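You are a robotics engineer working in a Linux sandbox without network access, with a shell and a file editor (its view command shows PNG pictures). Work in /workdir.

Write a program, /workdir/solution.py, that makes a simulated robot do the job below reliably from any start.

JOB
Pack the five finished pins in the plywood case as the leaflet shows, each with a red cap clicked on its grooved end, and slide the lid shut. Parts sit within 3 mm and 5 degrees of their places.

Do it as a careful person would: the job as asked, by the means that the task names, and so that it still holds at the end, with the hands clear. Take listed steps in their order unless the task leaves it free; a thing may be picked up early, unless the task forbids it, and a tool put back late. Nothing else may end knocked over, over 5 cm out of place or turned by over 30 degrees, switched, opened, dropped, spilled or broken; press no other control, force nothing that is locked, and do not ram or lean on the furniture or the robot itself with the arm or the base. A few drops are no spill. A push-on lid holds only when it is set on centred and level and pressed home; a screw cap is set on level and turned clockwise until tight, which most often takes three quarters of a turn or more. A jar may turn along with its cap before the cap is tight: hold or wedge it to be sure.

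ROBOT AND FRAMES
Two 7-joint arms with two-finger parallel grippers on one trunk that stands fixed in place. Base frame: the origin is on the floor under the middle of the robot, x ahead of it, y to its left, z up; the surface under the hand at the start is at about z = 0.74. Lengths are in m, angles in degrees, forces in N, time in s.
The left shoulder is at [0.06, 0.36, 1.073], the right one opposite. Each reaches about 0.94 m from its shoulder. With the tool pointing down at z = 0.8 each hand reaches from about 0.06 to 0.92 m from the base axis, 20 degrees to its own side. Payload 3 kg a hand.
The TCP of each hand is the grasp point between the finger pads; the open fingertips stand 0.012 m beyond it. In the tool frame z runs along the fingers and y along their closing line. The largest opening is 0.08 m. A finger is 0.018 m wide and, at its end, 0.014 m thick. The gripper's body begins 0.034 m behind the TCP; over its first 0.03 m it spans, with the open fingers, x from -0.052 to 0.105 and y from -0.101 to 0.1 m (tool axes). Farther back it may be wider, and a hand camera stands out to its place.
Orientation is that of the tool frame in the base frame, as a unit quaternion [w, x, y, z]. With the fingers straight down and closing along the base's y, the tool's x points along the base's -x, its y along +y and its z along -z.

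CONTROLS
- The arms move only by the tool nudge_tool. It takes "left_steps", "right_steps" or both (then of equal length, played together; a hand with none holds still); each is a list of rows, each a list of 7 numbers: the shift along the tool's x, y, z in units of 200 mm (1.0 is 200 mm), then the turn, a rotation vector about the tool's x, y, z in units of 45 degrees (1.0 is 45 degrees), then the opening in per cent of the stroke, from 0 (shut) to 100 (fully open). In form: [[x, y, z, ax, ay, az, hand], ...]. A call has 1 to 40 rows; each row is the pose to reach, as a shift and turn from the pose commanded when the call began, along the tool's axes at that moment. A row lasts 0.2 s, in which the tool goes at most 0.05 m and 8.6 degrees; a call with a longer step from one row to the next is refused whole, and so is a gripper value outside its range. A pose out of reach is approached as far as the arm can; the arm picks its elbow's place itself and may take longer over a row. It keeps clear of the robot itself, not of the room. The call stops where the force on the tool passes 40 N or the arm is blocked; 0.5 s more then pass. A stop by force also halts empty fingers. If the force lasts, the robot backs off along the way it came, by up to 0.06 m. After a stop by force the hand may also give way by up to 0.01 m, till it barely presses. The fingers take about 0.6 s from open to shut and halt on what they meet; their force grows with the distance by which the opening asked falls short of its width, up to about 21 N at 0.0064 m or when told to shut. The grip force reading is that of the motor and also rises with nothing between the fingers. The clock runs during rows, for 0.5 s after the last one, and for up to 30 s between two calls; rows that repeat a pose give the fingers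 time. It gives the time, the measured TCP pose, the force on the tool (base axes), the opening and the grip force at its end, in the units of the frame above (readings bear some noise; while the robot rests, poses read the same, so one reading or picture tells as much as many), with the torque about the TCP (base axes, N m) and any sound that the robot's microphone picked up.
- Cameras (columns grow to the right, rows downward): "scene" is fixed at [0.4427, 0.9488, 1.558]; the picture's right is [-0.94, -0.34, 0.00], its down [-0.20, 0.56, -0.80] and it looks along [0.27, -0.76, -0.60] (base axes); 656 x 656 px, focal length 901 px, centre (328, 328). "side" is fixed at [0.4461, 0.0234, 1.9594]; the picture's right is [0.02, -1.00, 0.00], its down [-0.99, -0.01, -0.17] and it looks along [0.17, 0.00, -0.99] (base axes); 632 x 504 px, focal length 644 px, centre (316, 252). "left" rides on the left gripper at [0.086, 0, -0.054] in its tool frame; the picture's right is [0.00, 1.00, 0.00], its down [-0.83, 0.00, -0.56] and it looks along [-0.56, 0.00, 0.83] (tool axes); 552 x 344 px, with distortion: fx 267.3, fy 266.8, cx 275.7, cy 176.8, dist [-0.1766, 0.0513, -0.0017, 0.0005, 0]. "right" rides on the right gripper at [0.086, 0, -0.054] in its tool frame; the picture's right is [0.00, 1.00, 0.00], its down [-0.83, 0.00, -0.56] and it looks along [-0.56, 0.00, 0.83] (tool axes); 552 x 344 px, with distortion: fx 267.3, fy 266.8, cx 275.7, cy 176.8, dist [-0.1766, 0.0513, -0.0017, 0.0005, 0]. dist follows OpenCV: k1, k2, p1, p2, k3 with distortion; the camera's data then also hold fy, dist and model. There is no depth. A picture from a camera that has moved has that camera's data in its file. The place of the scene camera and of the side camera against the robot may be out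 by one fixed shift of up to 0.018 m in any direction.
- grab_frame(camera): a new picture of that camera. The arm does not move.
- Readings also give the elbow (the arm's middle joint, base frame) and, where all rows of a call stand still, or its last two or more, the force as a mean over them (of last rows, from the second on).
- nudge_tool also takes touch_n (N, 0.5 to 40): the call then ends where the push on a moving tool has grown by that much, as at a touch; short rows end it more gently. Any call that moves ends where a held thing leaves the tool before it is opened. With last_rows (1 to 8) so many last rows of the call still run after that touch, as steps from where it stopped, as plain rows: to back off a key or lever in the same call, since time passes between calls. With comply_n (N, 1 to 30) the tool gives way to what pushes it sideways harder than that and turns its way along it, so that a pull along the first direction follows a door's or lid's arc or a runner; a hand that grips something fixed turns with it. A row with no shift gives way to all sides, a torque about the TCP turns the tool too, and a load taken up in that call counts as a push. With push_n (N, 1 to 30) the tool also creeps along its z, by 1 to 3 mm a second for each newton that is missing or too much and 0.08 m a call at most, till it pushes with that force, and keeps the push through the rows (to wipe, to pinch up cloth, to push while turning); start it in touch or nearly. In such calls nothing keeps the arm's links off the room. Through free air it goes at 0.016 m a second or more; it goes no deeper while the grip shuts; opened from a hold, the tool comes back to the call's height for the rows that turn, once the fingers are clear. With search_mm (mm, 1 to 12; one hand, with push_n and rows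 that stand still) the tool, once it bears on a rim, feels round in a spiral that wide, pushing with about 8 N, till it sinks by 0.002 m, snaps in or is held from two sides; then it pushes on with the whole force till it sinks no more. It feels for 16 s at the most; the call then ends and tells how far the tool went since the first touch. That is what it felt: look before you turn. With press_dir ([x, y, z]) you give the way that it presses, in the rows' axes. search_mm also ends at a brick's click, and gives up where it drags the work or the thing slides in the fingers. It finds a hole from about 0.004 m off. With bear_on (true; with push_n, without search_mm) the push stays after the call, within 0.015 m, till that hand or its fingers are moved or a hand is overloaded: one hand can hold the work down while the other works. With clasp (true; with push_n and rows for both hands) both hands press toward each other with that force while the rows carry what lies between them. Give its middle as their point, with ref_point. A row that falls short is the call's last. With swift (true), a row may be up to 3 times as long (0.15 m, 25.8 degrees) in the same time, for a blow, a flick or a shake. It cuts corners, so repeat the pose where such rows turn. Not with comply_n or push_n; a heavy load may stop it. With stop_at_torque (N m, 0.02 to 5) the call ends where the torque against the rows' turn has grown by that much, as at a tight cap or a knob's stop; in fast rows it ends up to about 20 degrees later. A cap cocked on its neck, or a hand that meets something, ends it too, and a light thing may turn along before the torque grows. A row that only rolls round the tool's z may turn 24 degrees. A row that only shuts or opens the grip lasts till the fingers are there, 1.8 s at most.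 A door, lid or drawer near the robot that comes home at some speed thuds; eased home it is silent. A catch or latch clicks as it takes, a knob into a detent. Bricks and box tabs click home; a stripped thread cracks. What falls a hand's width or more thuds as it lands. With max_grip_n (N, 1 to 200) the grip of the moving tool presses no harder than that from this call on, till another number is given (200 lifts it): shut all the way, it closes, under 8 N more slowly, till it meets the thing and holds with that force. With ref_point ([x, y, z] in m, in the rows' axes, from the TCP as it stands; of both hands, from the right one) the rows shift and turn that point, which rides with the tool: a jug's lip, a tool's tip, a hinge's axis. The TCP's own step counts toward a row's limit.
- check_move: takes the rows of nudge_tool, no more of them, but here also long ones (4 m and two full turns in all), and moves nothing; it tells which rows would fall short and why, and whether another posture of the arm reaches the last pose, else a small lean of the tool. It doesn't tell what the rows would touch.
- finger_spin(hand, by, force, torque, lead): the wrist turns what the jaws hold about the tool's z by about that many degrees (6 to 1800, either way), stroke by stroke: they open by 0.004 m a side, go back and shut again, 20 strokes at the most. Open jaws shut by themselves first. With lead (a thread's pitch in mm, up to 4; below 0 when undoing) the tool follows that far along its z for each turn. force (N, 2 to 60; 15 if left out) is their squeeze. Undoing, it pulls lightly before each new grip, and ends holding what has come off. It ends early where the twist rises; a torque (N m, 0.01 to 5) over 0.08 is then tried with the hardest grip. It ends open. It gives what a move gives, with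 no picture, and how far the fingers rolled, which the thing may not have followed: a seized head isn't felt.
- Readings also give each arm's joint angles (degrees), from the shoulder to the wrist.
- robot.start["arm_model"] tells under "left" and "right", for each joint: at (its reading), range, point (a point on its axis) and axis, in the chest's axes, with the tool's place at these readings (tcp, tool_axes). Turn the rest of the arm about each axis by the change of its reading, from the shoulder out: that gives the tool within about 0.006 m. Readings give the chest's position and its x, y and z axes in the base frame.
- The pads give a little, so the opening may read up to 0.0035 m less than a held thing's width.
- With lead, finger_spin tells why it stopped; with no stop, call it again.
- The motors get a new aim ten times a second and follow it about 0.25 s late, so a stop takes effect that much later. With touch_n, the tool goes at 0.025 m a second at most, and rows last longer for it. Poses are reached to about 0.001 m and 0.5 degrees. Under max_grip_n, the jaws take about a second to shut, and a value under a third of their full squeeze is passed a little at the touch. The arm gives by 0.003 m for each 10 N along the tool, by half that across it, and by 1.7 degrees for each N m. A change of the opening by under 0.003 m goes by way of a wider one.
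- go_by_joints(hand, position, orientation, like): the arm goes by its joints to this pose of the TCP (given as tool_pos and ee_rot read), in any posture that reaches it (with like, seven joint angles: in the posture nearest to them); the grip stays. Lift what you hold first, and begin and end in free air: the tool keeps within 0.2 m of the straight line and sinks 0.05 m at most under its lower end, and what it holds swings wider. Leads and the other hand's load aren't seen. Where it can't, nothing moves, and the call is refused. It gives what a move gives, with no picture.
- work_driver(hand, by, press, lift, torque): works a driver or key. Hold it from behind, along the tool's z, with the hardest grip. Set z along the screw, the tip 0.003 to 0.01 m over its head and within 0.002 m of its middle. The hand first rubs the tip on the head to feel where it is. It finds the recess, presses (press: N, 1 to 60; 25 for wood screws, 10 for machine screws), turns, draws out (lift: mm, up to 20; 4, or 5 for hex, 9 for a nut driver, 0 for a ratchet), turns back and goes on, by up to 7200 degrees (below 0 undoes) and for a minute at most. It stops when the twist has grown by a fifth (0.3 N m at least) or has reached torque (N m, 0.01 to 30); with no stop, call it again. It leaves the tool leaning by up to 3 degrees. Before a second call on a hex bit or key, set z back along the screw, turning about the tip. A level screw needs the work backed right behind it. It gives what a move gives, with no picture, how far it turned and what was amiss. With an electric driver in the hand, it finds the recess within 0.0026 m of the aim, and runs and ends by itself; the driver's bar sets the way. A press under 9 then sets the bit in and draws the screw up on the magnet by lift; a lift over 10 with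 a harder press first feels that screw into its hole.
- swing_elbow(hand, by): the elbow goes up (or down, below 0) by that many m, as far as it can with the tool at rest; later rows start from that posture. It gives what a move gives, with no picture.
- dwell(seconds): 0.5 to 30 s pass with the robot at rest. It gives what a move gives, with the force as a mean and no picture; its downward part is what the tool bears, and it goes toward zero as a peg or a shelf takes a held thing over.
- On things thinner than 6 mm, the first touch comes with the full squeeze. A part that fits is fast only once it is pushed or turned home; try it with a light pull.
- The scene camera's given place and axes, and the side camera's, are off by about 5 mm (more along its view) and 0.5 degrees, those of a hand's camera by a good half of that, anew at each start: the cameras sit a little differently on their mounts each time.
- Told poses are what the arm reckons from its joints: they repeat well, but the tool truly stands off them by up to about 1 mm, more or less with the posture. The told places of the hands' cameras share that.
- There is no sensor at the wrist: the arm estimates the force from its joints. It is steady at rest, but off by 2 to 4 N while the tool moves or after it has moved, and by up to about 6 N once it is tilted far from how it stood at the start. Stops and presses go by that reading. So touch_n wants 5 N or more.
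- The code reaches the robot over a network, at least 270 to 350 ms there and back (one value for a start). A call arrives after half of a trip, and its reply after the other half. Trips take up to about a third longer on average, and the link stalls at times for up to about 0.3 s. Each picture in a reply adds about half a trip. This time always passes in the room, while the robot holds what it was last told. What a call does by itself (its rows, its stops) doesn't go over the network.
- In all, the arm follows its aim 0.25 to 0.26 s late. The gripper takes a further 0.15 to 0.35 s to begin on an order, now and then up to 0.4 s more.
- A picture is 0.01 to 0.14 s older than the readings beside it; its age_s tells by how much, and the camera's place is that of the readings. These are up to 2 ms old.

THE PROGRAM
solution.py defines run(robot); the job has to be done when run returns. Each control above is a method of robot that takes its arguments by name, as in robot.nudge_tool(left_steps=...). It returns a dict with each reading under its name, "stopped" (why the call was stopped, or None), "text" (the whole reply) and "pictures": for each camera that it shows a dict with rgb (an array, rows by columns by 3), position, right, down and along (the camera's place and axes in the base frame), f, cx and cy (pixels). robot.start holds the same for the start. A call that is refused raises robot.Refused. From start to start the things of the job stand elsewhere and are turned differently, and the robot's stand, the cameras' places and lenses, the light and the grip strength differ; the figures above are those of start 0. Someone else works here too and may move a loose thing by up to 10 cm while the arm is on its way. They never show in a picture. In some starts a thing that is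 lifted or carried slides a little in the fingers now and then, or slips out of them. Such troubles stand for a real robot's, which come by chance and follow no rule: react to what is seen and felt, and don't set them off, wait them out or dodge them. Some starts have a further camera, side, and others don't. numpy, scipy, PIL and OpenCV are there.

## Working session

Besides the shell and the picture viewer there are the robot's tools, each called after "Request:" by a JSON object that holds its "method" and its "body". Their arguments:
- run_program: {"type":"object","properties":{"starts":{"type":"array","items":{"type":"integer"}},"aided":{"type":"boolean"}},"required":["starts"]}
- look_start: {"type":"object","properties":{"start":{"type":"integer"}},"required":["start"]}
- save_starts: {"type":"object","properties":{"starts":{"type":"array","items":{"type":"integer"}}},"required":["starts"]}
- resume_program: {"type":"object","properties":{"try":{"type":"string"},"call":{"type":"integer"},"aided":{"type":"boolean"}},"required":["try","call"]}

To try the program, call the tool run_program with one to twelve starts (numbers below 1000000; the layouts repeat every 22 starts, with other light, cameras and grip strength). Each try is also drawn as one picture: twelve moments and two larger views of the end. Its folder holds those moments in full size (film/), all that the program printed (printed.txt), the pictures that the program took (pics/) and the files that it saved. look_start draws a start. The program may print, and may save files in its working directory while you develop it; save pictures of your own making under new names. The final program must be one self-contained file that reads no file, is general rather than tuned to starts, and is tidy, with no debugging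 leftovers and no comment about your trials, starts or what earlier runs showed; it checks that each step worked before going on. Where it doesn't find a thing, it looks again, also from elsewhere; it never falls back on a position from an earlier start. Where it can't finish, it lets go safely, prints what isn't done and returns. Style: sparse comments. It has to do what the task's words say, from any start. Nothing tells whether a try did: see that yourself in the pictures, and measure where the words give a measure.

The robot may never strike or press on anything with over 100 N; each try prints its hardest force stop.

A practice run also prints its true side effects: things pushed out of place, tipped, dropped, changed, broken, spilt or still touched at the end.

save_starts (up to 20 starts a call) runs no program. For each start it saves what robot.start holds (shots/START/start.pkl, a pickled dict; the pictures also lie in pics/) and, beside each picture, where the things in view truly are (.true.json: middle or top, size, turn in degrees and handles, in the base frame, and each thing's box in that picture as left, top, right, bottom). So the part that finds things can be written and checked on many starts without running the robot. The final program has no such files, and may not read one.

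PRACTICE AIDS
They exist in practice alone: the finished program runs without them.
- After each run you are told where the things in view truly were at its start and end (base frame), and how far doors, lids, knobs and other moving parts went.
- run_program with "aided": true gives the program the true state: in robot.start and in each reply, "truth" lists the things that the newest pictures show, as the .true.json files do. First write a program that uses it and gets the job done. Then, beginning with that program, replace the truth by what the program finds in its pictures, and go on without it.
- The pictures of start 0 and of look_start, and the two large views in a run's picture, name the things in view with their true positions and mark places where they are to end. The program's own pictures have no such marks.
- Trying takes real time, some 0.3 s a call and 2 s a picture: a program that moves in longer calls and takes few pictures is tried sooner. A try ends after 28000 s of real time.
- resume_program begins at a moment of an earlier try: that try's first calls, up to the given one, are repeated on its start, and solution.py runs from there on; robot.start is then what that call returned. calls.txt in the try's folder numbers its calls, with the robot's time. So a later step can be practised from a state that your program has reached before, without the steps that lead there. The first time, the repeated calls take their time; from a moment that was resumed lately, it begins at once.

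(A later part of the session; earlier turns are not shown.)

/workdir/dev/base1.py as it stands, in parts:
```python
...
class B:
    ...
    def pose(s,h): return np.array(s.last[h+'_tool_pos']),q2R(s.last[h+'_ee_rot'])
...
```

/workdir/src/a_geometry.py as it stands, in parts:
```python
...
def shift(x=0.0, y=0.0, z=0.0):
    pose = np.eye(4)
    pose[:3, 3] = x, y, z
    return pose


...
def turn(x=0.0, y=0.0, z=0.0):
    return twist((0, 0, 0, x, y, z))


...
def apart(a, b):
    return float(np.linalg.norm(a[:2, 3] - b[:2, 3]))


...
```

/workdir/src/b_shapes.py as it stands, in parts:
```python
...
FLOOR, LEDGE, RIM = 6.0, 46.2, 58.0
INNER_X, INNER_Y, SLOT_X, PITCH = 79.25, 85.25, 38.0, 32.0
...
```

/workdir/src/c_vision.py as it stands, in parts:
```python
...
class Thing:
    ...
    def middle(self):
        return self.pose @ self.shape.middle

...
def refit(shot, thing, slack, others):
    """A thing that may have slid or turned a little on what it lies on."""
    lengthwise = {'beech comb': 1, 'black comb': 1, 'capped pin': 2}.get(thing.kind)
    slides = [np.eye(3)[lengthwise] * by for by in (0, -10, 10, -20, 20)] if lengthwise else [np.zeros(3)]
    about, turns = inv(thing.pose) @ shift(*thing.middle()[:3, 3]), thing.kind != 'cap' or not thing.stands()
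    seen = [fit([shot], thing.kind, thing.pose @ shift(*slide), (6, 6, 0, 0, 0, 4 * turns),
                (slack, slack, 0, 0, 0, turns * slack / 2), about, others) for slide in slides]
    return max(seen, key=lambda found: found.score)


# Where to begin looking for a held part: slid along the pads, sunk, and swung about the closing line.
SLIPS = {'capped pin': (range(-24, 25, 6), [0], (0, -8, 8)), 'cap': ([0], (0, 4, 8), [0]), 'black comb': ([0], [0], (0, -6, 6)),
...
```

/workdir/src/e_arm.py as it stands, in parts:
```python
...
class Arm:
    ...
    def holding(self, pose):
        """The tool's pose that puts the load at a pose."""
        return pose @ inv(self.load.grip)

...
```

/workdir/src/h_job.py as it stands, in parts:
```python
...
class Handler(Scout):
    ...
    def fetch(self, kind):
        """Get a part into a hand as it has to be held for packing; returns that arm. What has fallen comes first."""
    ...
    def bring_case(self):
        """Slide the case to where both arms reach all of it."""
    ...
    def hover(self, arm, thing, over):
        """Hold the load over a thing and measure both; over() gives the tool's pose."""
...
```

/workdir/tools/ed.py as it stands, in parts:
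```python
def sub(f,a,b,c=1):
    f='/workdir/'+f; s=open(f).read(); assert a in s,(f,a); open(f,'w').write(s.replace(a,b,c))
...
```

```bash
cd /workdir && cat src/h_job.py
```

```text
# ---------------------------------------------------------------- moving about and looking

# Hand poses for looking: x, y toward the arm's own side, height, yaw toward that side.
CASE_VIEWS = [(660, 20, 290, 0), (740, 110, 230, 75), (790, 150, 230, 145)]
TABLE_VIEWS = [(800, 330, 260, 90), (545, 240, 280, 0), (660, 20, 290, 0), (760, 260, 290, 10), (600, 330, 260, 90),
               (700, 400, 300, 50), (700, 200, 260, 150)]
TABLE_PATCHES = [(x, y, TABLE + 30) for y in (100, -100, 300, -300, 480, -480) for x in (620, 840)]
SIDE_POSTURE, LAYING_POSTURE = (-35, 55, 40, 105, 135, 50, -25), (22, 60, 13, 70, -15, 51, -142)
REST_POSTURE, SWING_LEVEL = (0, -10, 0, 135, 0, 55, 0), TABLE + 290


class Scout:
    def __init__(self, robot):
        self.left, self.right, self.bench = Arm(robot, 'left'), Arm(robot, 'right'), Bench()
        self.sides = {self.left: ('block', 'black comb', 'cap', 'capped pin'), self.right: ('case', 'lid', 'beech comb')}
        self.leads = {kind: [] for kind in KIT}

    def other(self, arm):
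        return self.left if arm is self.right else self.right

    def arm_for(self, kind):
        return self.left if kind in self.sides[self.left] else self.right

    def park(self, arm):
        goal = on_table(500, 480 * arm.sign) @ shift(z=310) @ DOWN
        if apart(arm.tool, goal) > 10:
            arm.travel(goal, TABLE + 280)
        if arm.wound_up():
            arm.swing(goal, REST_POSTURE, 1)

    def upright(self, arm):
        if arm.tool[2, 2] > -0.5:
            arm.rise(SWING_LEVEL)
            arm.swing(at((690, 100, SWING_LEVEL), pitched(0, 0)), LAYING_POSTURE)

    def go(self, arm, goal, level=None):
        self.park(self.other(arm))
        if arm.wound_up():
            self.park(arm)
        arm.travel(goal, level or self.bench.level(arm.tool, goal))

    def look_from(self, arm, tool, level=None):
        if not arm.load:
            arm.jaws = 80.0
        self.go(arm, tool, level)
        return arm.look()

    def view(self, arm, x, y, height, yaw):
        return self.look_from(arm, on_table(x, arm.sign * y, -arm.sign * yaw) @ shift(z=height) @ DOWN, TABLE + 225)

    def calibrate(self, arm):
        shots = [self.view(arm, *view) for view in CASE_VIEWS]
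        for shot in shots:
            for seen in find(shot, arm.table, 'case', (760, 0), 300)[:1]:
                mount, case, scatter = calibrate(shots, seen.pose)
                if case.score > 0.65 and scatter < 0.6:
                    arm.mount = mount
                    self.bench.loose = [thing for thing in self.bench.loose if thing.kind != 'case'] + [case]
                    return
        raise Setback('the case is not plain to see')

    def survey(self, arm, kinds):
        for view in TABLE_VIEWS:
            if any(map(self.bench.missing, kinds)):
                self.bench.collect(self.view(arm, *view), arm.table, kinds)

    def doubt(self, thing):
        """Note that a part has to be looked for anew; the case and the block are looked for at once."""
        bench, kind = self.bench, thing.kind
        thing = thing if kind in STRAYS else bench.one(kind)
        bench.loose = [other for other in bench.loose if other is not thing]
        if kind in STRAYS:
            self.leads[kind] = [(*thing.middle()[:2, 3], TABLE + 30)] + self.leads[kind][:1]
            return
        try:
            self.survey(self.arm_for(kind), [kind])
            self.survey(self.other(self.arm_for(kind)), [kind])
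        finally:
            bench.loose += [thing] * bench.missing(kind)

    def review(self, shots, parts=()):
        """Whether those packed parts, and the packed pins in plain view, sit in their places."""
        bench, before = self.bench, len(self.bench.packed)
        for part in list(bench.packed):
            there = Thing(part.kind, bench.one('case').pose @ part.pose)
            axis = apply(there.pose, [(6, 0, z) for z in range(5, 150, 10)])
            plain = part.kind == 'capped pin' and any(shot.sees(axis, bench.around(part)).mean() > 0.7 for shot in shots)
            if (plain or part in parts) and not bench.sits(shots, part):
                bench.packed.remove(part)
                self.doubt(there)
        return len(bench.packed) == before

    def look_round(self, place, height):
        """Three pictures of a place from different sides, from no lower than the height."""
        arm, shots = self.left if place[1] > -30 else self.right, []
        for yaw in (0, 75, 150):
            tools = [on_table(min(place[0], 850), place[1], -arm.sign * yaw) @ shift(-0.22 * h, 0, h) @ DOWN
                     for h in range(height, 331, 15)]
            tool = next(tool for tool in map(arm.within_reach, tools) if clearance(tool, 80, self.bench.cloud()) > 40)
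            shots.append(self.look_from(arm, tool, max(tool[2, 3], self.bench.level(arm.tool, tool))))
        for thing in self.bench.loose:
            if np.hypot(*thing.pose[:2, 3] - place[:2]) < 200:
                shot = max(shots, key=lambda shot: shot.sees(thing.cloud()).mean())
                seen = refit(shot, thing, 6, self.bench.around(thing))
                thing.pose = seen.pose if seen.score > SEARCHES[thing.kind].least + 0.1 else thing.pose
        return shots, arm.table

    def hunt(self, kind):
        """Look for a missing part where it was last, then all over the table: from afar first, then closely."""
        bench = self.bench
        for place in self.leads[kind] + TABLE_PATCHES:
            seen = find_stray(*self.look_round(place, 260), kind, place, bench.around())
            if seen or place in self.leads[kind]:
                place = (*seen.middle()[:2, 3], place[2]) if seen else place
                shots, table = self.look_round(place, 135)
                if not bench.claim(shots, kind):
                    seen = find_stray(shots, table, kind, place, bench.around())
                    if not seen:
                        continue
                    bench.loose.append(seen)
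                return self.review(shots)
        raise Impasse(f'a {kind} is nowhere to be seen')

    def account(self):
        """Find whatever is not accounted for."""
        for arm, kinds in self.sides.items():
            if arm.mount is ORIGIN:
                self.calibrate(arm)
                self.survey(arm, kinds)
        if self.bench.missing('block'):
            self.survey(self.right, ['block'])
            self.survey(self.left, ['block'])
        if self.bench.missing('block'):
            raise Impasse('the block with the pins is nowhere to be seen')
        for kind in STRAYS:
            while self.bench.missing(kind) > 0:
                self.hunt(kind)


# ---------------------------------------------------------------- taking and putting down

class Handler(Scout):
    def __init__(self, robot):
        super().__init__(robot)
        self.tools, self.home, self.shunned = work_tools(self.left, self.right), None, []

    def choose_grasp(self, things):
        arm = self.arm_for(things[0].kind)
        grasps = [best_grasp(hand, thing, self.bench.cloud(thing), self.shunned)
                  for thing in things for hand in ([arm] if thing.stands() and thing.pose[1, 3] * arm.sign > 0 else self.sides)]
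        return max(filter(None, grasps), key=lambda grasp: grasp.merit + 12 * (grasp.arm is arm), default=None)

    def grasp(self, arm, thing):
        """Look at a thing from just above it and close the fingers on it."""
        for _ in range(4):
            grasp = best_grasp(arm, thing, self.bench.cloud(thing), self.shunned)
            if not grasp:
                raise Setback(f'the {thing.kind} cannot be grasped where it is')
            before, arm.jaws = thing.pose, grasp.hold.opening
            self.go(arm, thing.pose @ grasp.hold.tool @ shift(z=-50))
            self.bench.confirm(arm, thing, 6)
            if apart(before, thing.pose) < 4:
                break
        else:
            raise Setback(f'the {thing.kind} does not stay where it is', thing)
        tool = thing.pose @ grasp.hold.tool
        try:
            arm.move(tool @ shift(z=-28))
            if not arm.move(tool, step=5, touch=10):
                raise Setback(f'the fingers met something by the {thing.kind}')
            arm.close_on(copy(grasp.hold.load))
        except Setback as setback:
            self.shunned.append(tool)
            raise Setback(str(setback), thing) from None

    def take(self, arm, thing):
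        self.grasp(arm, thing)
        self.bench.loose.remove(thing)
        self.lift(arm)

    def lift(self, arm):
        if arm.load.kind == 'lid':
            case = self.bench.one('case').pose
            x, y, z = (inv(case) @ arm.held().pose)[:3, 3]
            if -163 < x < 0 and abs(y) < 8 and abs(z - LEDGE) < 4:
                arm.move(case @ shift(x=-166 - x) @ inv(case) @ arm.tool, step=5, touch=20)
        arm.move(arm.within_reach(raised(arm.tool, 40)), step=20)

    def check_load(self, arm, shot):
        """Measure how the load sits between the fingers."""
        seen, slips = fit_held(shot, arm.load.kind, arm.load.grip)
        if seen.score < 0.48:
            raise Setback(f'the {seen.kind} is not plain to see in the fingers')
        arm.load.grip = inv(arm.tool) @ seen.pose
        if np.any(slips > (13, 4.5, 8)):
            raise Setback(f'the {seen.kind} has shifted in the fingers')

    def put_down(self, arm, case_goal=None):
        tool = free_spot(self.bench, arm, self.bench.one('case').pose if case_goal is None else case_goal)
        self.go(arm, raised(tool, 20))
        arm.move(raised(tool, -0.5), step=4, touch=8)
        part = Thing(arm.load.kind, squared(arm.load.kind, tool @ arm.load.grip))
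        arm.let_go(10)
        self.bench.loose.append(part)
        if part.kind == 'cap' and not part.stands():
            self.doubt(part)

    def hand_over(self, giver):
        """Pass a comb that is held from its side or from below to the other hand."""
        taker, kind = self.other(giver), giver.load.kind
        giving, taking, load = meeting(giver, taker)
        self.go(giver, giving, giving[2, 3] + 40)
        taker.jaws = load.width + 24
        taker.travel(taking @ shift(z=-55), TABLE + 280)
        seen = fit([taker.look()], kind, giver.held().pose, (2, 4, 2, 3, 1, 3), (3, 8, 3, 0, 0, 0), SHAPES[kind].middle)
        if seen.score > SEARCHES[kind].least:
            taking = seen.pose @ inv(giver.held().pose) @ taking
        taker.move(taking @ shift(z=-28))
        if not taker.move(taking, step=5, touch=10):
            raise Setback(f'the fingers met something by the {kind}')
        taker.close_on(load)
        giver.let_go(24, 60)
        self.park(giver)
        return taker

    def rake(self, bar):
        """Draw a bar that is out of reach nearer with the tips of the open fingers."""
        arm, bench = self.left if bar.middle()[1, 3] > 0 else self.right, self.bench
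        self.look_from(arm, shift(-45, 0, 65) @ hook(bar, *best_hook(arm, bar, bench.cloud())))
        bench.confirm(arm, bar, 6)
        along, skew, pitch = best_hook(arm, bar, bench.cloud())
        start = hook(bar, along, skew, pitch, HOOK_GAP)
        arm.move(shift(-20, 0, 50) @ start, raised(start, 22))
        if not arm.move(start, step=5, touch=8):
            raise Setback(f'the fingers met something behind the {bar.kind}', bar)
        if skew:
            arm.move(hook(bar, along, skew, pitch, -32), step=4, touch=20)
            share = 32 / (1 + (along / 45) ** 2)
            move = shift(x=-share) @ turn(z=np.degrees(share * along / 45 ** 2))
        else:
            move = rake_goal(arm, bar, along, bench.cloud(bar))
            way = [hook(dragged(bar, slid(ORIGIN, move, t)), along, 0, pitch + t * (30 - pitch)) for t in (0, 0.3, 0.6, 1)]
            arm.move(*way, step=5, touch=20)
        bar.pose = dragged(bar, move).pose
        arm.move(shift(2, 0, 3) @ arm.tool, raised(arm.tool, 50), shift(-45, 0, 70) @ arm.tool, step=20)
        bench.confirm(arm, bar, 8)

    def fetch(self, kind):
        """Get a part into a hand as it has to be held for packing; returns that arm. What has fallen comes first."""
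        for _ in range(10):
            self.account()
            things = [thing for thing in self.bench.all(kind) if not thing.stands()] or self.bench.all(kind)
            if not things:
                raise Setback(f'there is no loose {kind}')
            grasp, nearest = self.choose_grasp(things), min(things, key=lambda thing: thing.middle()[0, 3])
            if not grasp:
                if kind in ('cap', 'lid') or nearest.lowest() > TABLE + 3:
                    raise Setback(f'the {kind} cannot be grasped where it is', nearest)
                self.rake(nearest)
                continue
            arm = grasp.arm
            self.take(arm, grasp.thing)
            while kind in SEATS and not arm.load.from_top() and arm.load.grip[0, 3] < -PITCH:
                arm = self.hand_over(arm)
            if arm.load.from_top() and (kind != 'cap' or arm is self.left):
                return arm
            self.put_down(arm)
        raise Setback(f'no {kind} can be grasped')

    def bring_case(self):
        """Slide the case to where both arms reach all of it."""
        arm, case = self.right, self.bench.one('case')
        for _ in range(4):
            if workable(self.bench, self.tools, case.pose, 8):
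                return case
            goal, blockers = work_place(self.bench, self.tools)
            for thing in blockers:
                grasp = self.choose_grasp([thing])
                if not grasp:
                    raise Setback(f"the {thing.kind} cannot be taken out of the case's way", thing)
                self.take(grasp.arm, thing)
                self.put_down(grasp.arm, goal)
            before = case.pose
            self.grasp(arm, case)
            if apart(before, case.pose) < 10 or not in_the_way([t for t in self.bench.loose if t is not case], case.pose, goal):
                self.home = case.pose if self.home is None else self.home
                arm.move(raised(arm.holding(goal), 0.5), step=12)
                case.pose = goal
            arm.let_go(20)
            arm.move(case.pose @ across(arm, -30, 0, 130))
            self.bench.confirm(arm, case, 12)
        raise Setback('the case does not stay within reach')

    def hover(self, arm, thing, over):
        """Hold the load over a thing and measure both; over() gives the tool's pose."""
        for _ in range(3):
            before = thing.pose
            self.go(arm, over())
            shot = arm.look()
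            self.check_load(arm, shot)
            self.bench.confirm(arm, thing, 4, shot)
            if thing.kind == 'case' and not workable(self.bench, self.tools, thing.pose, 14):
                raise Setback('the case is out of reach')
            if apart(before, thing.pose) < 6:
                return shot
        raise Setback(f'the {thing.kind} does not stay where it is', thing)

    def draw_back(self):
        """Bring the hands clear. They keep a part that they hold."""
        for arm in sorted(self.sides, key=lambda arm: bool(arm.load)):
            if arm.tool[2, 3] < TABLE + 220:
                if arm.load and arm.load.kind != 'case':
                    self.lift(arm)
                else:
                    arm.let_go(10 if arm.jaws == 0 else 0, 30)
                arm.rise(TABLE + 225)
            self.upright(arm)

    def empty_hands(self):
        for arm in self.sides:
            if arm.load:
                self.put_down(arm)
```

```bash
cd /workdir && cat src/i_job.py dev/debug.py dev/x_ins.py
```

```text
# ---------------------------------------------------------------- the leaflet's steps

class Job(Handler):
    def check_packed(self, arm, part):
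        shot = arm.look()
        self.bench.packed.append(part)
        with suppress(Setback):
            self.bench.confirm(arm, self.bench.one('case'), 6, shot)
        if not self.review([shot], [part]):
            raise Setback(f'not all is in its place after the {part.kind} was let go')

    def pack_comb(self, part):
        case, kind = self.bring_case(), part.kind
        arm, (slot, _, seat) = self.fetch(kind), part.pose[:3, 3]
        self.hover(arm, case, lambda: arm.holding(case.pose @ shift(slot, 0, RIM + 25)))

        def by_end(gap, height, tilt):
            end = shift(slot, arm.sign * (INNER_Y - gap), height) @ turn(x=-arm.sign * tilt)
            return arm.holding(case.pose @ end @ shift(y=-arm.sign * 84.5))

        # One end goes in first and keeps nudging its wall, so that the other clears rim and ledge.
        # A beech comb is then turned level; a black one levels itself, turning between the pads.
        low = 42.0 if kind == 'beech comb' else 29.0
        tilt = np.degrees(np.arcsin((RIM + 7 - low) / 169))
        overhang, lever = 16 * np.sin(np.radians(tilt)), 84.5 + arm.load.grip[0, 3]
        if kind == 'beech comb':
            way = [by_end(overhang + 1.5, low, tilt),
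                   *[by_end(overhang * (1 - t) - 2 - t, low - t, tilt * (1 - t)) for t in np.linspace(0, 1, 4)],
                   by_end(-2.4, low - 2, 0), by_end(-2.4, seat - 3, 0)]
        else:
            way = [by_end(overhang + 1.5, low + 2, tilt), by_end(overhang - 1.5, low, tilt),
                   by_end(overhang - 2.5, seat - 2.5 - lever * np.sin(np.radians(tilt)), tilt)]
        arm.move(by_end(overhang + 2.5, RIM + 6, tilt), step=15)
        arm.move(by_end(overhang + 2.5, 42, tilt), *way, step=3, touch=16)
        pads = (0, 0, 6)
        if apply(arm.tool, pads)[2] > TABLE + seat + apply(inv(arm.load.grip), pads)[2] + 2.5:
            raise Setback(f'the {kind} does not go down in its slot')
        arm.let_go(8, 60)
        arm.move(raised(arm.tool, 40), case.pose @ shift(slot - 20, 0, 135) @ DOWN)
        self.check_packed(arm, part)

    def cap_pin(self):
        arm, bench = self.fetch('cap'), self.bench
        block = bench.one('block')

        def over(pin, height):
            facing = turn(z=heading(block.pose) - 15 - arm.yaw_and_lean(arm.holding(ORIGIN))[0])
            return arm.holding(at(apply(pin, (0, 0, PIN_LENGTH + height)), facing))

        shot = self.hover(arm, block, lambda: over(bench.hole(bench.drawn), 24))
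        pin = fit([shot], 'pin', bench.hole(bench.drawn), (1, 1, 0, 1.5, 1.5, 0), (0, 0, 0, 2, 2, 0), others=[block, arm.held()])
        if pin.score < 0.55:
            raise Setback('the next pin is not plain to see', block)
        arm.move(over(pin.pose, 5), step=10)
        arm.settle(over(pin.pose, 5))
        arm.move(over(pin.pose, -18), step=5, touch=12)
        if 'snap' not in arm.heard:
            raise Setback('the cap did not click')
        bench.capped = True
        arm.let_go(10)

    def side_pose(self, pin):
        obstacles = np.concatenate([t.cloud() for t in self.bench.around() if apart(t.pose, pin) > 3 or t.kind == 'block'])
        tools = [at(pin[:3, 3], turn(z=azimuth + 180)) @ inv(PIN_GRIP) for azimuth in (-50, -60, -40, -70, -30)]
        return max(tools, key=lambda tool: min(4, *[clearance(tool @ shift(z=-back), 36, obstacles) for back in (0, 45)]))

    def draw_pin(self):
        """Take the capped pin out of the block from the side and turn it level."""
        arm, bench = self.left, self.bench
        block, hole = bench.one('block'), bench.hole(bench.drawn)
        ready = self.side_pose(hole) @ shift(z=-45)
        self.park(self.right)
        arm.jaws = 36.0
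        arm.rise(SWING_LEVEL)
        arm.swing(raised(ready, SWING_LEVEL - ready[2, 3]), SIDE_POSTURE)
        arm.move(ready)
        pin = fit([arm.look()], 'capped pin', hole, (3, 3, 0.5, 1.5, 1.5, 0), (3, 3, 0, 0, 0, 0), others=[block])
        if pin.score < 0.6:
            raise Setback('the capped pin is not where it was', block)
        tool = shift(*apply(pin.pose, (0, 0, 82)) - apply(hole, (0, 0, 82))) @ ready @ shift(z=45)
        arm.move(tool @ shift(z=-25))
        if not arm.move(tool, step=5, touch=10):
            raise Setback('the fingers met something by the pin', block)
        arm.close_on(Load('capped pin', PIN_GRIP, 12.0))
        bench.drawn, bench.capped = bench.drawn + 1, False
        arm.move(raised(arm.tool, 35), step=10)
        self.upright(arm)
        return arm

    def pack_pin(self, part):
        loose = self.bench.all(part.kind)
        if not loose and not self.bench.capped:
            self.cap_pin()
        case = self.bring_case()
        arm, release = self.fetch(part.kind) if loose else self.draw_pin(), pin_release(part.pose[1, 3])
        self.hover(arm, case, lambda: arm.holding(case.pose @ raised(release, 65)))
        tool = arm.holding(case.pose @ release)
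        arm.move(raised(tool, 38), step=15)
        arm.settle(raised(tool, 38), 0.5)
        if not arm.move(tool, step=5, touch=8):
            raise Setback('the hand met something on the way into the case')
        arm.let_go(3.7, 65)
        self.check_packed(arm, part)

    def shut_lid(self, part):
        case, bench = self.bring_case(), self.bench
        arm = self.fetch('lid')

        def by_nose(x, height, dip=0.0):
            return arm.holding(case.pose @ shift(x, 0, LEDGE + height) @ turn(y=dip) @ shift(x=-83.5))

        self.hover(arm, case, lambda: by_nose(150, 60))
        arm.move(by_nose(-83, 40), by_nose(-83, 10, 2))
        arm.move(by_nose(-83, -1, 2), step=4)
        arm.move(by_nose(-68, -0.5, 2), by_nose(-55, 0.5), by_nose(INNER_X + 2, 0.5), step=5, touch=20)
        for _ in range(3):
            shot = arm.look()
            bench.confirm(arm, case, 6, shot)
            if bench.sits([shot], part):
                break
            arm.move(by_nose(INNER_X + 4, 0.5), step=5, touch=25)
        else:
            raise Setback('the lid does not shut')
        self.push_home(arm, case)
        arm.let_go(16, 70)
        self.check_packed(arm, part)

    def push_home(self, arm, case):
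        """Push the case back to where it stood, by the handle of its shut lid."""
        if self.home is None or (inv(case.pose) @ self.home)[0, 3] < 5:
            return
        others = [thing for thing in self.bench.loose if thing is not case]
        for pose in (slid(case.pose, self.home, part) for part in np.linspace(1, 0.1, 19)):
            tool = pose @ inv(case.pose) @ arm.tool
            if arm.stretch(tool) < EASY_STRETCH and not in_the_way(others, case.pose, pose, 2):
                arm.move(tool, step=8)
                case.pose = pose
                return

    def pack_next(self):
        part = self.bench.todo()[0]
        {'capped pin': self.pack_pin, 'lid': self.shut_lid}.get(part.kind, self.pack_comb)(part)

    def work(self):
        """Pack part after part; after a setback draw back, empty the hands and see where things are."""
        setbacks, doubted, unsettled = Counter(), [], False
        while self.bench.todo():
            try:
                if unsettled:
                    self.draw_back()
                    while doubted:
                        self.doubt(doubted.pop())
                    self.empty_hands()
                self.account()
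                unsettled = False
                if self.bench.todo():
                    self.pack_next()
            except Setback as setback:
                print(f'Setback: {setback}.')
                unsettled = True
                doubted += filter(None, [setback.doubted])
                setbacks[len(self.bench.packed)] += 1
                if max(setbacks.values()) > 8 or sum(setbacks.values()) > 24:
                    raise Impasse('there were too many setbacks') from None

    def finish(self):
        for step in (self.draw_back, self.empty_hands, self.draw_back):
            with suppress(Setback):
                step()


def run(robot):
    job = Job(robot)
    try:
        job.work()
    except Impasse as reason:
        left = Counter(part.kind for part in job.bench.todo())
        print(f'Not done, as {reason}. Still to go in: ' + ', '.join(f'{count} x {kind}' for kind, count in left.items()) + '.')
    job.finish()


import pickle as _pk, sys as _sys, time as _time
np.set_printoptions(precision=1, suppress=True, linewidth=220)
_LOG = []; _OUT = open('trace.txt', 'w'); _N = [0]; _SNAP = {}; _JOB = [None]
def _where(depth=2):
    f = _sys._getframe(depth); names = []
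    while f and len(names) < 3:
        n = f.f_code.co_name
        if not n.startswith(('_', '<')) and n not in ('move', 'play', 'read', 'work', 'pack_next', 'look_from', 'refit'): names.append(n)
        f = f.f_back
    return '<'.join(names)
def note(*a):
    print(*a, file=_OUT); _OUT.flush()
def _show(p): return np.r_[p[:3, 3] - [0, 0, TABLE], untwist(p)[3:]]
_read, _look, _fit = Arm.read, Arm.look, fit
def _r(self, reply):
    _N[0] += 1
    try: _read(self, reply)
    finally:
        y, l = self.yaw_and_lean(self.tool)
        note('%3d %5.1f' % (_N[0] - 2, reply['time_s']), self.side[0], _where(), self.tool[:3, 3] - [0, 0, TABLE], 'yaw %.1f' % y, l[:2], 'w %.1f' % self.opening,
             'F', np.array(reply[self.side + '_contact_force']), 'q', *self.joints.round().astype(int), self.heard, (self.stopped or '')[:130])
def _state(job):
    b = job.bench
    return dict(loose=[(t.kind, t.pose, t.score) for t in b.loose], packed=[SEATING.index(p) for p in b.packed], drawn=b.drawn, capped=b.capped, home=job.home,
                leads=job.leads.copy(), arms=[(a.mount, a.table, a.jaws, a.load and (a.load.kind, a.load.grip, a.load.width, a.load.side)) for a in (job.left, job.right)])
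def _l(self):
    before = self.tool; shot = _look(self); _N[0] += 1
    shot.number = _N[0] - 2
    _LOG.append(dict(n=shot.number, side=self.side, opening=self.opening, mount=self.mount, table=self.table, truth=_TRUTH[0], where=_where(), fits=[],
                     state=_JOB[0] and _state(_JOB[0])))
    shot.entry = _LOG[-1]
    note('%3d LOOK' % shot.number, self.side[0], _where(), 'drift', untwist(inv(before) @ self.tool)[:3])
    return shot
_TRUTH = [None]
def _p(self):
    r = self.robot.grab_frame(camera=self.side); _TRUTH[0] = r.get('truth'); return r['pictures'][self.side]
Arm.picture = _p
_NAMES = {'case': ('case', 29), 'lid': ('lid', 12), 'beech comb': ('beech', 10), 'black comb': ('black', 8.5), 'cap': ('cap', 9), 'pin': ('pin', 75), 'capped pin': ('pin', 75)}
def _true(t):
    if not _TRUTH[0] or t.kind not in _NAMES: return ''
    name, h = _NAMES[t.kind]; c = apply(t.pose, (0, 0, h))
    T = [o for o in _TRUTH[0] if name in o['name']]
    if not T: return ''
    o = min(T, key=lambda o: np.linalg.norm(1000 * np.array(o['centre']) - c))
    return 'ERR %s tilt %s/%.0f' % (c - 1000 * np.array(o['centre']), o['tilt'], np.degrees(np.arccos(t.pose[2, 2].clip(-1, 1)))) + ('' if 'pin' in t.kind or t.kind == 'cap' else ' yaw %.1f' % (heading(t.pose) - o['yaw'] - 90))
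def _tell(shots, t, guess, ab=np.eye(4)):
    for shot in shots:
        if hasattr(shot, 'entry'): shot.entry['fits'].append((t.kind, t.pose, t.score))
    note('      fit', _where(3), t.kind, _show(t.pose), 'd', untwist(inv(guess @ ab) @ t.pose @ ab), '%.2f' % t.score, _true(t))
    return t
def fit(shots, kind, guess, give, spans=None, about=ORIGIN, others=()):
    t = _fit(shots, kind, guess, give, spans, about, others)
    f = _sys._getframe(1)
    if {f.f_code.co_name, f.f_back.f_code.co_name} & {'fit_held', 'refit', 'find_stray'}: return t
    return _tell(shots, t, guess, about)
_fit_held, _refit, _find_stray = fit_held, refit, find_stray
def fit_held(shot, kind, grip):
    t, s = _fit_held(shot, kind, grip)
    return _tell([shot], t, shot.tool @ grip, inv(grip) @ shift(z=4)), s
def refit(shot, thing, slack, others):
    return _tell([shot], _refit(shot, thing, slack, others), thing.pose, thing.shape.middle)
def find_stray(shots, table, kind, place, known):
    t0 = _time.time(); t = _find_stray(shots, table, kind, place, known)
    shots[-1].entry['stray'] = (kind, place, [(k.kind, k.pose) for k in known])
    note('      STRAY', kind, np.array(place), 'found' if t else 'none', '%.0fs' % (_time.time() - t0))
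    return t and _tell(shots, t, t.pose)
Arm.read, Arm.look = _r, _l
_init, _next, _draw_back = Job.__init__, Job.pack_next, Job.draw_back
def _i(self, robot):
    _init(self, robot); _JOB[0] = self
    s = globals().get('RESUME')
    if s:
        s = _pk.loads(s); b = self.bench; _N[0] += s['n']
        b.loose, b.packed, b.drawn, b.capped, self.home, self.leads = [Thing(*t) for t in s['loose']], [SEATING[k] for k in s['packed']], s['drawn'], s['capped'], s['home'], s['leads']
        for a, (mount, table, jaws, load) in zip((self.left, self.right), s['arms']):
            a.mount, a.table, a.jaws, a.load = mount, table, jaws, load and Load(*load)
def _n(self):
    _SNAP[_N[0] - 2] = dict(_state(self), n=_N[0] - 2); note('      SNAP', _N[0] - 2, self.bench.todo()[0].kind, len(self.bench.packed))
    _next(self)
Job.__init__, Job.pack_next = _i, _n
_print = print
def print(*a, **k):
    if 'file' not in k: _print('[%d]' % (_N[0] - 2), *a); _print('#####', *a, file=_OUT)
    else: _print(*a, **k)
_run = run
def run(robot):
    try: _run(robot)
    finally: _pk.dump(_LOG, open('log.pkl', 'wb')); _pk.dump(_SNAP, open('snap.pkl', 'wb'))


def _truth(case):
    return [(apply(inv(case.pose), 1000 * np.array(o['centre'])), o['tilt']) for o in _TRUTH[0] if 'black' in o['name'] and abs(apply(inv(case.pose), 1000 * np.array(o['centre']))[0] - _SLOT[0]) < 20]
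_SLOT = [0]
def _work(self):
    part = self.bench.todo()[0]; rng = np.random.default_rng(1)
    case, kind = self.bring_case(), part.kind
    slot, _, seat = part.pose[:3, 3]; _SLOT[0] = slot
    for rep in range(24):
      try:
        variant = rep % 3
        if variant == 0: ex = rng.uniform(-0.8, 0.8)
        self.bring_case()
        arm = self.fetch(kind)
        self.hover(arm, case, lambda: arm.holding(case.pose @ shift(slot, 0, RIM + 25)))
        def by_end(gap, height, tilt, aside=0.0):
            end = shift(slot + aside + ex, arm.sign * (INNER_Y - gap), height) @ turn(x=-arm.sign * tilt)
            return arm.holding(case.pose @ end @ shift(y=-arm.sign * 84.5))
        low = 29.0
        tilt = np.degrees(np.arcsin((RIM + 7 - low) / 169))
        overhang, lever = 16 * np.sin(np.radians(tilt)), 84.5 + arm.load.grip[0, 3]
        arm.move(by_end(overhang + 2.5, RIM + 6, tilt), step=15)
        bottom = seat - 2.5 - lever * np.sin(np.radians(tilt))
        H = np.linspace(46, bottom, 33)
        gaps_ = np.interp(H, [bottom, low, low + 2, 42], [-4, -1, 1.5, 2.5])
        amp = [0, 1.3, 2.2][variant]
        way = [by_end(overhang + g, h, tilt, amp * np.sin(k * np.pi / 2) - min(0, g) * slot / INNER_Y) for k, (h, g) in enumerate(zip(H, gaps_))]
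        before = case.pose
        ok = arm.move(*way, step=4, touch=16)
        pads = (0, 0, 6); high = apply(arm.tool, pads)[2] - (TABLE + seat + apply(inv(arm.load.grip), pads)[2])
        arm.look(); t1 = _truth(case)
        arm.let_go(8, 60)
        arm.move(raised(arm.tool, 40), case.pose @ shift(slot - 20, 0, 135) @ DOWN)
        shot = arm.look(); self.bench.confirm(arm, case, 6, shot)
        off = self.bench.offset([shot], part)
        note('   REP', variant, 'ex %.1f' % ex, ok, 'high %.1f' % high, t1, 'after', _truth(case), off, 'case', untwist(inv(before) @ case.pose)[[0, 1, 5]])
        there = Thing(kind, case.pose @ part.pose)
        if self.bench.sits([shot], part): self.bench.loose.append(there)
        else:
            self.doubt(there); self.account()
            if part in self.bench.packed: self.bench.packed.remove(part); self.bench.loose.append(there)
      except Setback as s:
        print('SETBACK', s); self.draw_back()
        if s.doubted: self.doubt(s.doubted)
        self.empty_hands(); self.account()
    raise Impasse('test')
Job.work = _work
```

```bash
cd /workdir && ls runs | tail -8; cat tools/tr.sh; grep -n "REP\|#####" runs/020*/trace.txt | cut -c1-260; grep -n "fit grasp\|fit confirm<grasp" runs/020*/trace.txt | cut -c1-220 | tail -12
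```

```text
015_start4
015_start5
016_start3
017_start3
018_start6
018_start7
019_start7
020_start6
#!/bin/bash
# tr.sh rundir [from] [to] : compact trace
awk -v a=${2:-0} -v b=${3:-99999} '$1 ~ /^[0-9]+$/ {n=$1} n>=a && n<=b' $1/trace.txt | sed 's/  */ /g; s/<run//g; s/stopped in row/STOP/; s/\[ /[/g; s/-0\. /0 /g; s/\. / /g' | cut -c1-${W:-175}
23:   REP 0 ex 0.0 True high 2.5 [(array([-40.3,   2.1,  38. ]), 3)] after [(array([-39.2,  -0.1,  35. ]), 0)] [ 0.  -0.1  0.   0.2  0.1 -0. ] case [-1.   2.1 -0.1]
51:   REP 1 ex 0.0 False high 5.1 [(array([-39.5,   2.7,  43. ]), 6)] after [(array([-39.9,  -0.2,  35. ]), 0)] [-0.  -0.1 -0.4 -0.2  0.1 -0. ] case [-0.5  1.9 -0. ]
65:##### SETBACK the black comb does not stay where it is
91:##### SETBACK there is no loose black comb
95:##### SETBACK there is no loose black comb
96:##### SETBACK there is no loose black comb
97:##### SETBACK there is no loose black comb
98:##### SETBACK there is no loose black comb
99:##### SETBACK there is no loose black comb
100:##### SETBACK there is no loose black comb
101:##### SETBACK there is no loose black comb
102:##### SETBACK there is no loose black comb
103:##### SETBACK there is no loose black comb
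104:##### SETBACK there is no loose black comb
105:##### SETBACK there is no loose black comb
106:##### SETBACK there is no loose black comb
107:##### SETBACK there is no loose black comb
108:##### SETBACK there is no loose black comb
109:##### SETBACK there is no loose black comb
110:##### SETBACK there is no loose black comb
111:##### SETBACK there is no loose black comb
112:##### SETBACK there is no loose black comb
113:##### SETBACK there is no loose black comb
114:##### SETBACK there is no loose black comb
115:##### Not done, as test. Still to go in: 1 x lid.
5:      fit confirm<grasp<take black comb [560.2  77.2  -0.    0.    0.    0.3] d [ 0.4 -0.1 -0.   0.   0.  -0.1] 0.82 ERR [ 1.2 -0.8  0.5] tilt 0/0 yaw 0.3
27:      fit confirm<grasp<take black comb [653.3 -28.7  27.   -0.    0.    0.3] d [ 0.1  8.2 -0.   0.   0.  -0.2] 0.75 ERR [1.3 8.3 0.5] tilt 0/0 yaw 0.3
30:      fit confirm<grasp<take black comb [653.4 -40.6  27.   -0.    0.    0.3] d [  0.1 -11.9  -0.    0.    0.   -0. ] 0.77 ERR [ 1.4 -3.6  0.5] tilt 0/0 yaw 0.3
33:      fit confirm<grasp<take black comb [653.4 -38.4  27.   -0.    0.    0.3] d [-0.   2.2  0.   0.  -0.   0. ] 0.79 ERR [ 1.4 -1.4  0.5] tilt 0/0 yaw 0.3
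55:      fit confirm<grasp<take black comb [653.6 -24.6  27.   -0.    0.    0.3] d [-0.3 11.2  0.   0.   0.  -0.1] 0.76 ERR [ 1.6 11.4  0.5] tilt 0/0 yaw 0.3
58:      fit confirm<grasp<take black comb [653.7 -34.6  27.   -0.    0.    0.3] d [ -0. -10.   0.   0.  -0.   0.] 0.75 ERR [1.7 1.4 0.5] tilt 0/0 yaw 0.3
61:      fit confirm<grasp<take black comb [653.6 -24.6  27.   -0.    0.    0.3] d [ 0.1 10.   0.  -0.   0.  -0. ] 0.78 ERR [ 1.6 11.4  0.5] tilt 0/0 yaw 0.3
64:      fit confirm<grasp<take black comb [653.7 -36.2  27.   -0.    0.    0.3] d [  0.  -11.6  -0.   -0.   -0.    0. ] 0.73 ERR [ 1.7 -0.2  0.5] tilt 0/0 yaw 0.3
```

```bash
cd /workdir && W=200 tools/tr.sh runs/020_start6 340 372 | head -50; cat tools/see.py
```

```text
340 732.1 l let_go [650.6 -3.3 100.9] yaw -89.5 [-12.3 -0.4] w 19.0 F [1.2 1 0.4] q 5 44 28 98 -13 36 -54 
341 736.2 l run [634.4 -39.9 135.6] yaw 0.6 [-0.3 0.2] w 19.0 F [0.7 1 0.5] q 30 40 6 90 -4 50 38 
342 LOOK l run drift [-1 -1.1 0 ]
 fit confirm case [691.2 -36.6 0 0 0 0.4] d [-1 2.1 0 0 0 -0.1] 0.87 ERR [1.2 0.4 0 ] tilt 0/0 yaw 0.4
 fit offset black comb [653.2 -37 27 0.2 0.1 0.4] d [0 -0.1 0 0.2 0.1 0 ] 0.95 ERR [1.2 -0.1 0.5] tilt 0/0 yaw 0.4
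 REP 0 ex 0.0 True high 2.5 [(array([-40.3, 2.1, 38 ]), 3)] after [(array([-39.2, -0.1, 35 ]), 0)] [0 -0.1 0 0.2 0.1 0 ] case [-1 2.1 -0.1]
 fit offset<sits black comb [653.2 -37 27 0.2 0.1 0.4] d [0 -0.1 0 0.2 0.1 0 ] 0.95 ERR [1.2 -0.1 0.5] tilt 0/0 yaw 0.4
343 741.5 l travel<go<grasp [652.9 -19.3 96 ] yaw -89.2 [0.2 -0.2] w 32.0 F [0.6 1.2 1.1] q 16 46 20 88 -20 49 -46 
344 LOOK l confirm<grasp<take drift [-1.2 0 -0.5]
 fit confirm<grasp<take black comb [653.3 -28.7 27 0 0 0.3] d [0.1 8.2 0 0 0 -0.2] 0.75 ERR [1.3 8.3 0.5] tilt 0/0 yaw 0.3
345 744.4 l travel<go<grasp [652.5 -11.7 95.3] yaw -90.0 [0.1 -0.2] w 32.0 F [0.9 0 0.7] q 15 45 20 90 -20 48 -47 
346 LOOK l confirm<grasp<take drift [-1.2 0 -0.3]
 fit confirm<grasp<take black comb [653.4 -40.6 27 0 0 0.3] d [0.1 -11.9 0 0 0 0 ] 0.77 ERR [1.4 -3.6 0.5] tilt 0/0 yaw 0.3
347 747.3 l travel<go<grasp [653 -23.3 96 ] yaw -90.0 [-0.2 0.1] w 32.0 F [0.3 0.3 0.7] q 16 46 20 88 -19 49 -46 
348 LOOK l confirm<grasp<take drift [-1.1 -0.1 -0.1]
 fit confirm<grasp<take black comb [653.4 -38.4 27 0 0 0.3] d [0 2.2 0 0 0 0 ] 0.79 ERR [1.4 -1.4 0.5] tilt 0/0 yaw 0.3
349 749.7 l grasp<take<fetch [653.5 -21 73.8] yaw -89.5 [-0.2 0.1] w 32.0 F [-0.2 1.2 1 ] q 16 49 20 88 -20 47 -46 
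350 751.7 l grasp<take<fetch [653.7 -22.8 46.2] yaw -89.7 [0 -0.] w 32.0 F [0.4 0.8 0.7] q 18 52 19 86 -21 46 -46 
351 753.2 l set_jaws<close_on<grasp [653.8 -22.9 46.3] yaw -89.8 [0 -0.] w 11.0 F [0.1 0.6 0.7] q 18 52 19 86 -21 46 -46 
352 755.1 l lift<take<fetch [654 -22.6 86 ] yaw -89.7 [0 -0.] w 11.0 F [0 0.2 0.4] q 17 48 20 88 -20 48 -46 
353 756.9 l travel<go<hover [652.4 -21.1 102.1] yaw -89.7 [0 -0.] w 11.0 F [0.3 1.7 0.3] q 16 46 20 88 -19 50 -46 
354 LOOK l hover drift [-1.2 -0.1 0.1]
 fit check_load<hover black comb [653.1 -36.4 82.1 1.4 0.4 0.2] d [1.5 0.9 0.6 0.4 1.3 0.1] 0.85 ERR [1.2 -1.6 -0.4] tilt 0/2 yaw 0.2
 fit confirm<hover case [692.5 -37.5 0 0 0 0.4] d [1.3 -0.9 0 0 0 -0.1] 0.92 ERR [1.5 -0.5 0 ] tilt 0/0 yaw 0.4
355 759.5 l run [653.8 -21.2 98 ] yaw -89.7 [-13.8 -0.5] w 11.0 F [0.6 1.1 1.8] q 7 45 28 96 -12 36 -54 
356 767.5 l run [653.4 -19.2 51.5] yaw -89.4 [-13.2 -0.8] w 11.0 F [1.1 -0.4 2.2] q 9 50 25 95 -14 32 -54 STOP 36 (left hand): the force on the tool changed by as much as was asked; the commanded pose
357 LOOK l run drift [-0.8 -0.3 0.2]
358 769.5 l set_jaws<let_go [653.3 -19.2 51.5] yaw -89.4 [-13.2 -0.8] w 19.0 F [1 -0.3 1.7] q 9 50 25 95 -14 32 -54 
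359 771.6 l let_go [652.4 -4.8 109.6] yaw -89.4 [-13.2 -0.8] w 19.0 F [2.1 0.4 0.2] q 5 43 28 99 -12 36 -55 
360 775.7 l run [634.6 -38.5 135.1] yaw 0.6 [0.1 0.3] w 19.0 F [0.8 1.5 0.3] q 30 40 5 90 -4 51 38 
361 LOOK l run drift [-1.3 -1.1 0.1]
 fit confirm case [691.9 -35.6 0 0 0 0.4] d [-0.5 1.9 0 0 0 0 ] 0.84 ERR [1.9 -0.6 0 ] tilt 0/0 yaw 0.4
 fit offset black comb [653.9 -36 26.7 -0.2 0.1 0.4] d [0 -0.1 -0.4 -0.2 0.1 0 ] 0.96 ERR [1.9 0.1 0.1] tilt 0/0 yaw 0.4
 REP 1 ex 0.0 False high 5.1 [(array([-39.5, 2.7, 43 ]), 6)] after [(array([-39.9, -0.2, 35 ]), 0)] [0 -0.1 -0.4 -0.2 0.1 0 ] case [-0.5 1.9 0 ]
 fit offset<sits black comb [653.9 -36 26.7 -0.2 0.1 0.4] d [0 -0.1 -0.4 -0.2 0.1 0 ] 0.96 ERR [1.9 0.1 0.1] tilt 0/0 yaw 0.4
362 780.9 l travel<go<grasp [653 -18.5 96.1] yaw -89.7 [0 -0.5] w 32.0 F [0.5 0.2 0.5] q 16 46 20 89 -19 48 -46 
363 LOOK l confirm<grasp<take drift [-0.9 -0.4 -0.2]
 fit confirm<grasp<take black comb [653.6 -24.6 27 0 0 0.3] d [-0.3 11.2 0 0 0 -0.1] 0.76 ERR [1.6 11.4 0.5] tilt 0/0 yaw 0.3
364 783.8 l travel<go<grasp [653.6 -8.1 96.4] yaw -89.6 [-0.2 -0.1] w 32.0 F [0.3 0.5 1.6] q 15 45 20 90 -19 48 -47 
365 LOOK l confirm<grasp<take drift [-1.1 -0.4 -0.1]
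 fit confirm<grasp<take black comb [653.7 -34.6 27 0 0 0.3] d [0 -10 0 0 0 0.] 0.75 ERR [1.7 1.4 0.5] tilt 0/0 yaw 0.3
366 786.7 l travel<go<grasp [654.2 -18.1 95.5] yaw -90.2 [0.2 0 ] w 32.0 F [0.3 1.4 0.4] q 16 46 20 88 -19 49 -47 
367 LOOK l confirm<grasp<take drift [-1 -0.1 0 ]
 fit confirm<grasp<take black comb [653.6 -24.6 27 0 0 0.3] d [0.1 10 0 0 0 0 ] 0.78 ERR [1.6 11.4 0.5] tilt 0/0 yaw 0.3
368 789.5 l travel<go<grasp [653.2 -7.1 96.1] yaw -89.6 [0.1 0.1] w 32.0 F [-0.4 1 1.4] q 15 45 20 90 -19 48 -47 
369 LOOK l confirm<grasp<take drift [-1.2 -0.1 0.1]
 fit confirm<grasp<take black comb [653.7 -36.2 27 0 0 0.3] d [0 -11.6 0 0 0 0 ] 0.73 ERR [1.7 -0.2 0.5] tilt 0/0 yaw 0.3
##### SETBACK the black comb does not stay where it is
370 791.5 l set_jaws<let_go<draw_back [653.1 -7.1 96.1] yaw -89.6 [0.1 0.1] w 32.0 F [-0.2 1.1 1.5] q 15 45 20 90 -19 48 -47 
371 793.2 l let_go<draw_back [653.2 -7.3 125.8] yaw -89.6 [0.1 0.1] w 32.0 F [-0.9 2 0.7] q 15 42 21 90 -18 51 -48 
from dev import *
ims=[]; k=int(os.environ.get('K',2))
for a in sys.argv[1:]:
    if not a.isdigit(): E={e['n']:e for e in run_shots('/workdir/runs/'+a)}; name=a; continue
    n=int(a); e=E[min(E,key=lambda m:abs(m-n))]; s=shot_of(e)
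    im=draw(s,[] if os.environ.get('RAW') else [Thing(*f) for f in e['fits']],k); cv2.putText(im,name+' '+str(e['n']),(5,20),0,0.6,(0,255,255),2); ims.append(im)
tile(ims,'/workdir/view/a.png',int(os.environ.get('C',2)))
```

```bash
cd /workdir && cat tools/ed.py && ./py - <<'EOF'
from ed import *
sub('src/c_vision.py', "    return max(seen, key=lambda found: found.score)\n\n\n# Where", "    return max(seen, key=lambda found: found.score - apart(found.middle(), thing.middle()) / 250)\n\n\n# Where")
EOF
cat > /tmp/new_comb.txt <<'EOF'
    def pack_comb(self, part):
        case, kind = self.bring_case(), part.kind
        arm, (slot, _, seat) = self.fetch(kind), part.pose[:3, 3]
        self.hover(arm, case, lambda: arm.holding(case.pose @ shift(slot, 0, RIM + 25)))

        def by_end(gap, height, tilt, overhang=0.0):
            end = shift(slot * (1 - min(0, gap) / INNER_Y), arm.sign * (INNER_Y - gap - overhang), height)
            return arm.holding(case.pose @ end @ turn(x=-arm.sign * tilt) @ shift(y=-arm.sign * 84.5))
EOF
grep -n "def pack_comb" -A 28 src/i_job.py | head -5
```

```text
def sub(f,a,b,c=1):
    f='/workdir/'+f; s=open(f).read(); assert a in s,(f,a); open(f,'w').write(s.replace(a,b,c))
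def between(f,a,b,new):
    f='/workdir/'+f; s=open(f).read(); i=s.index(a); j=s.index(b,i) if b else len(s); open(f,'w').write(s[:i]+new+s[j:])
12:    def pack_comb(self, part):
13-        case, kind = self.bring_case(), part.kind
14-        arm, (slot, _, seat) = self.fetch(kind), part.pose[:3, 3]
15-        self.hover(arm, case, lambda: arm.holding(case.pose @ shift(slot, 0, RIM + 25)))
16-
```

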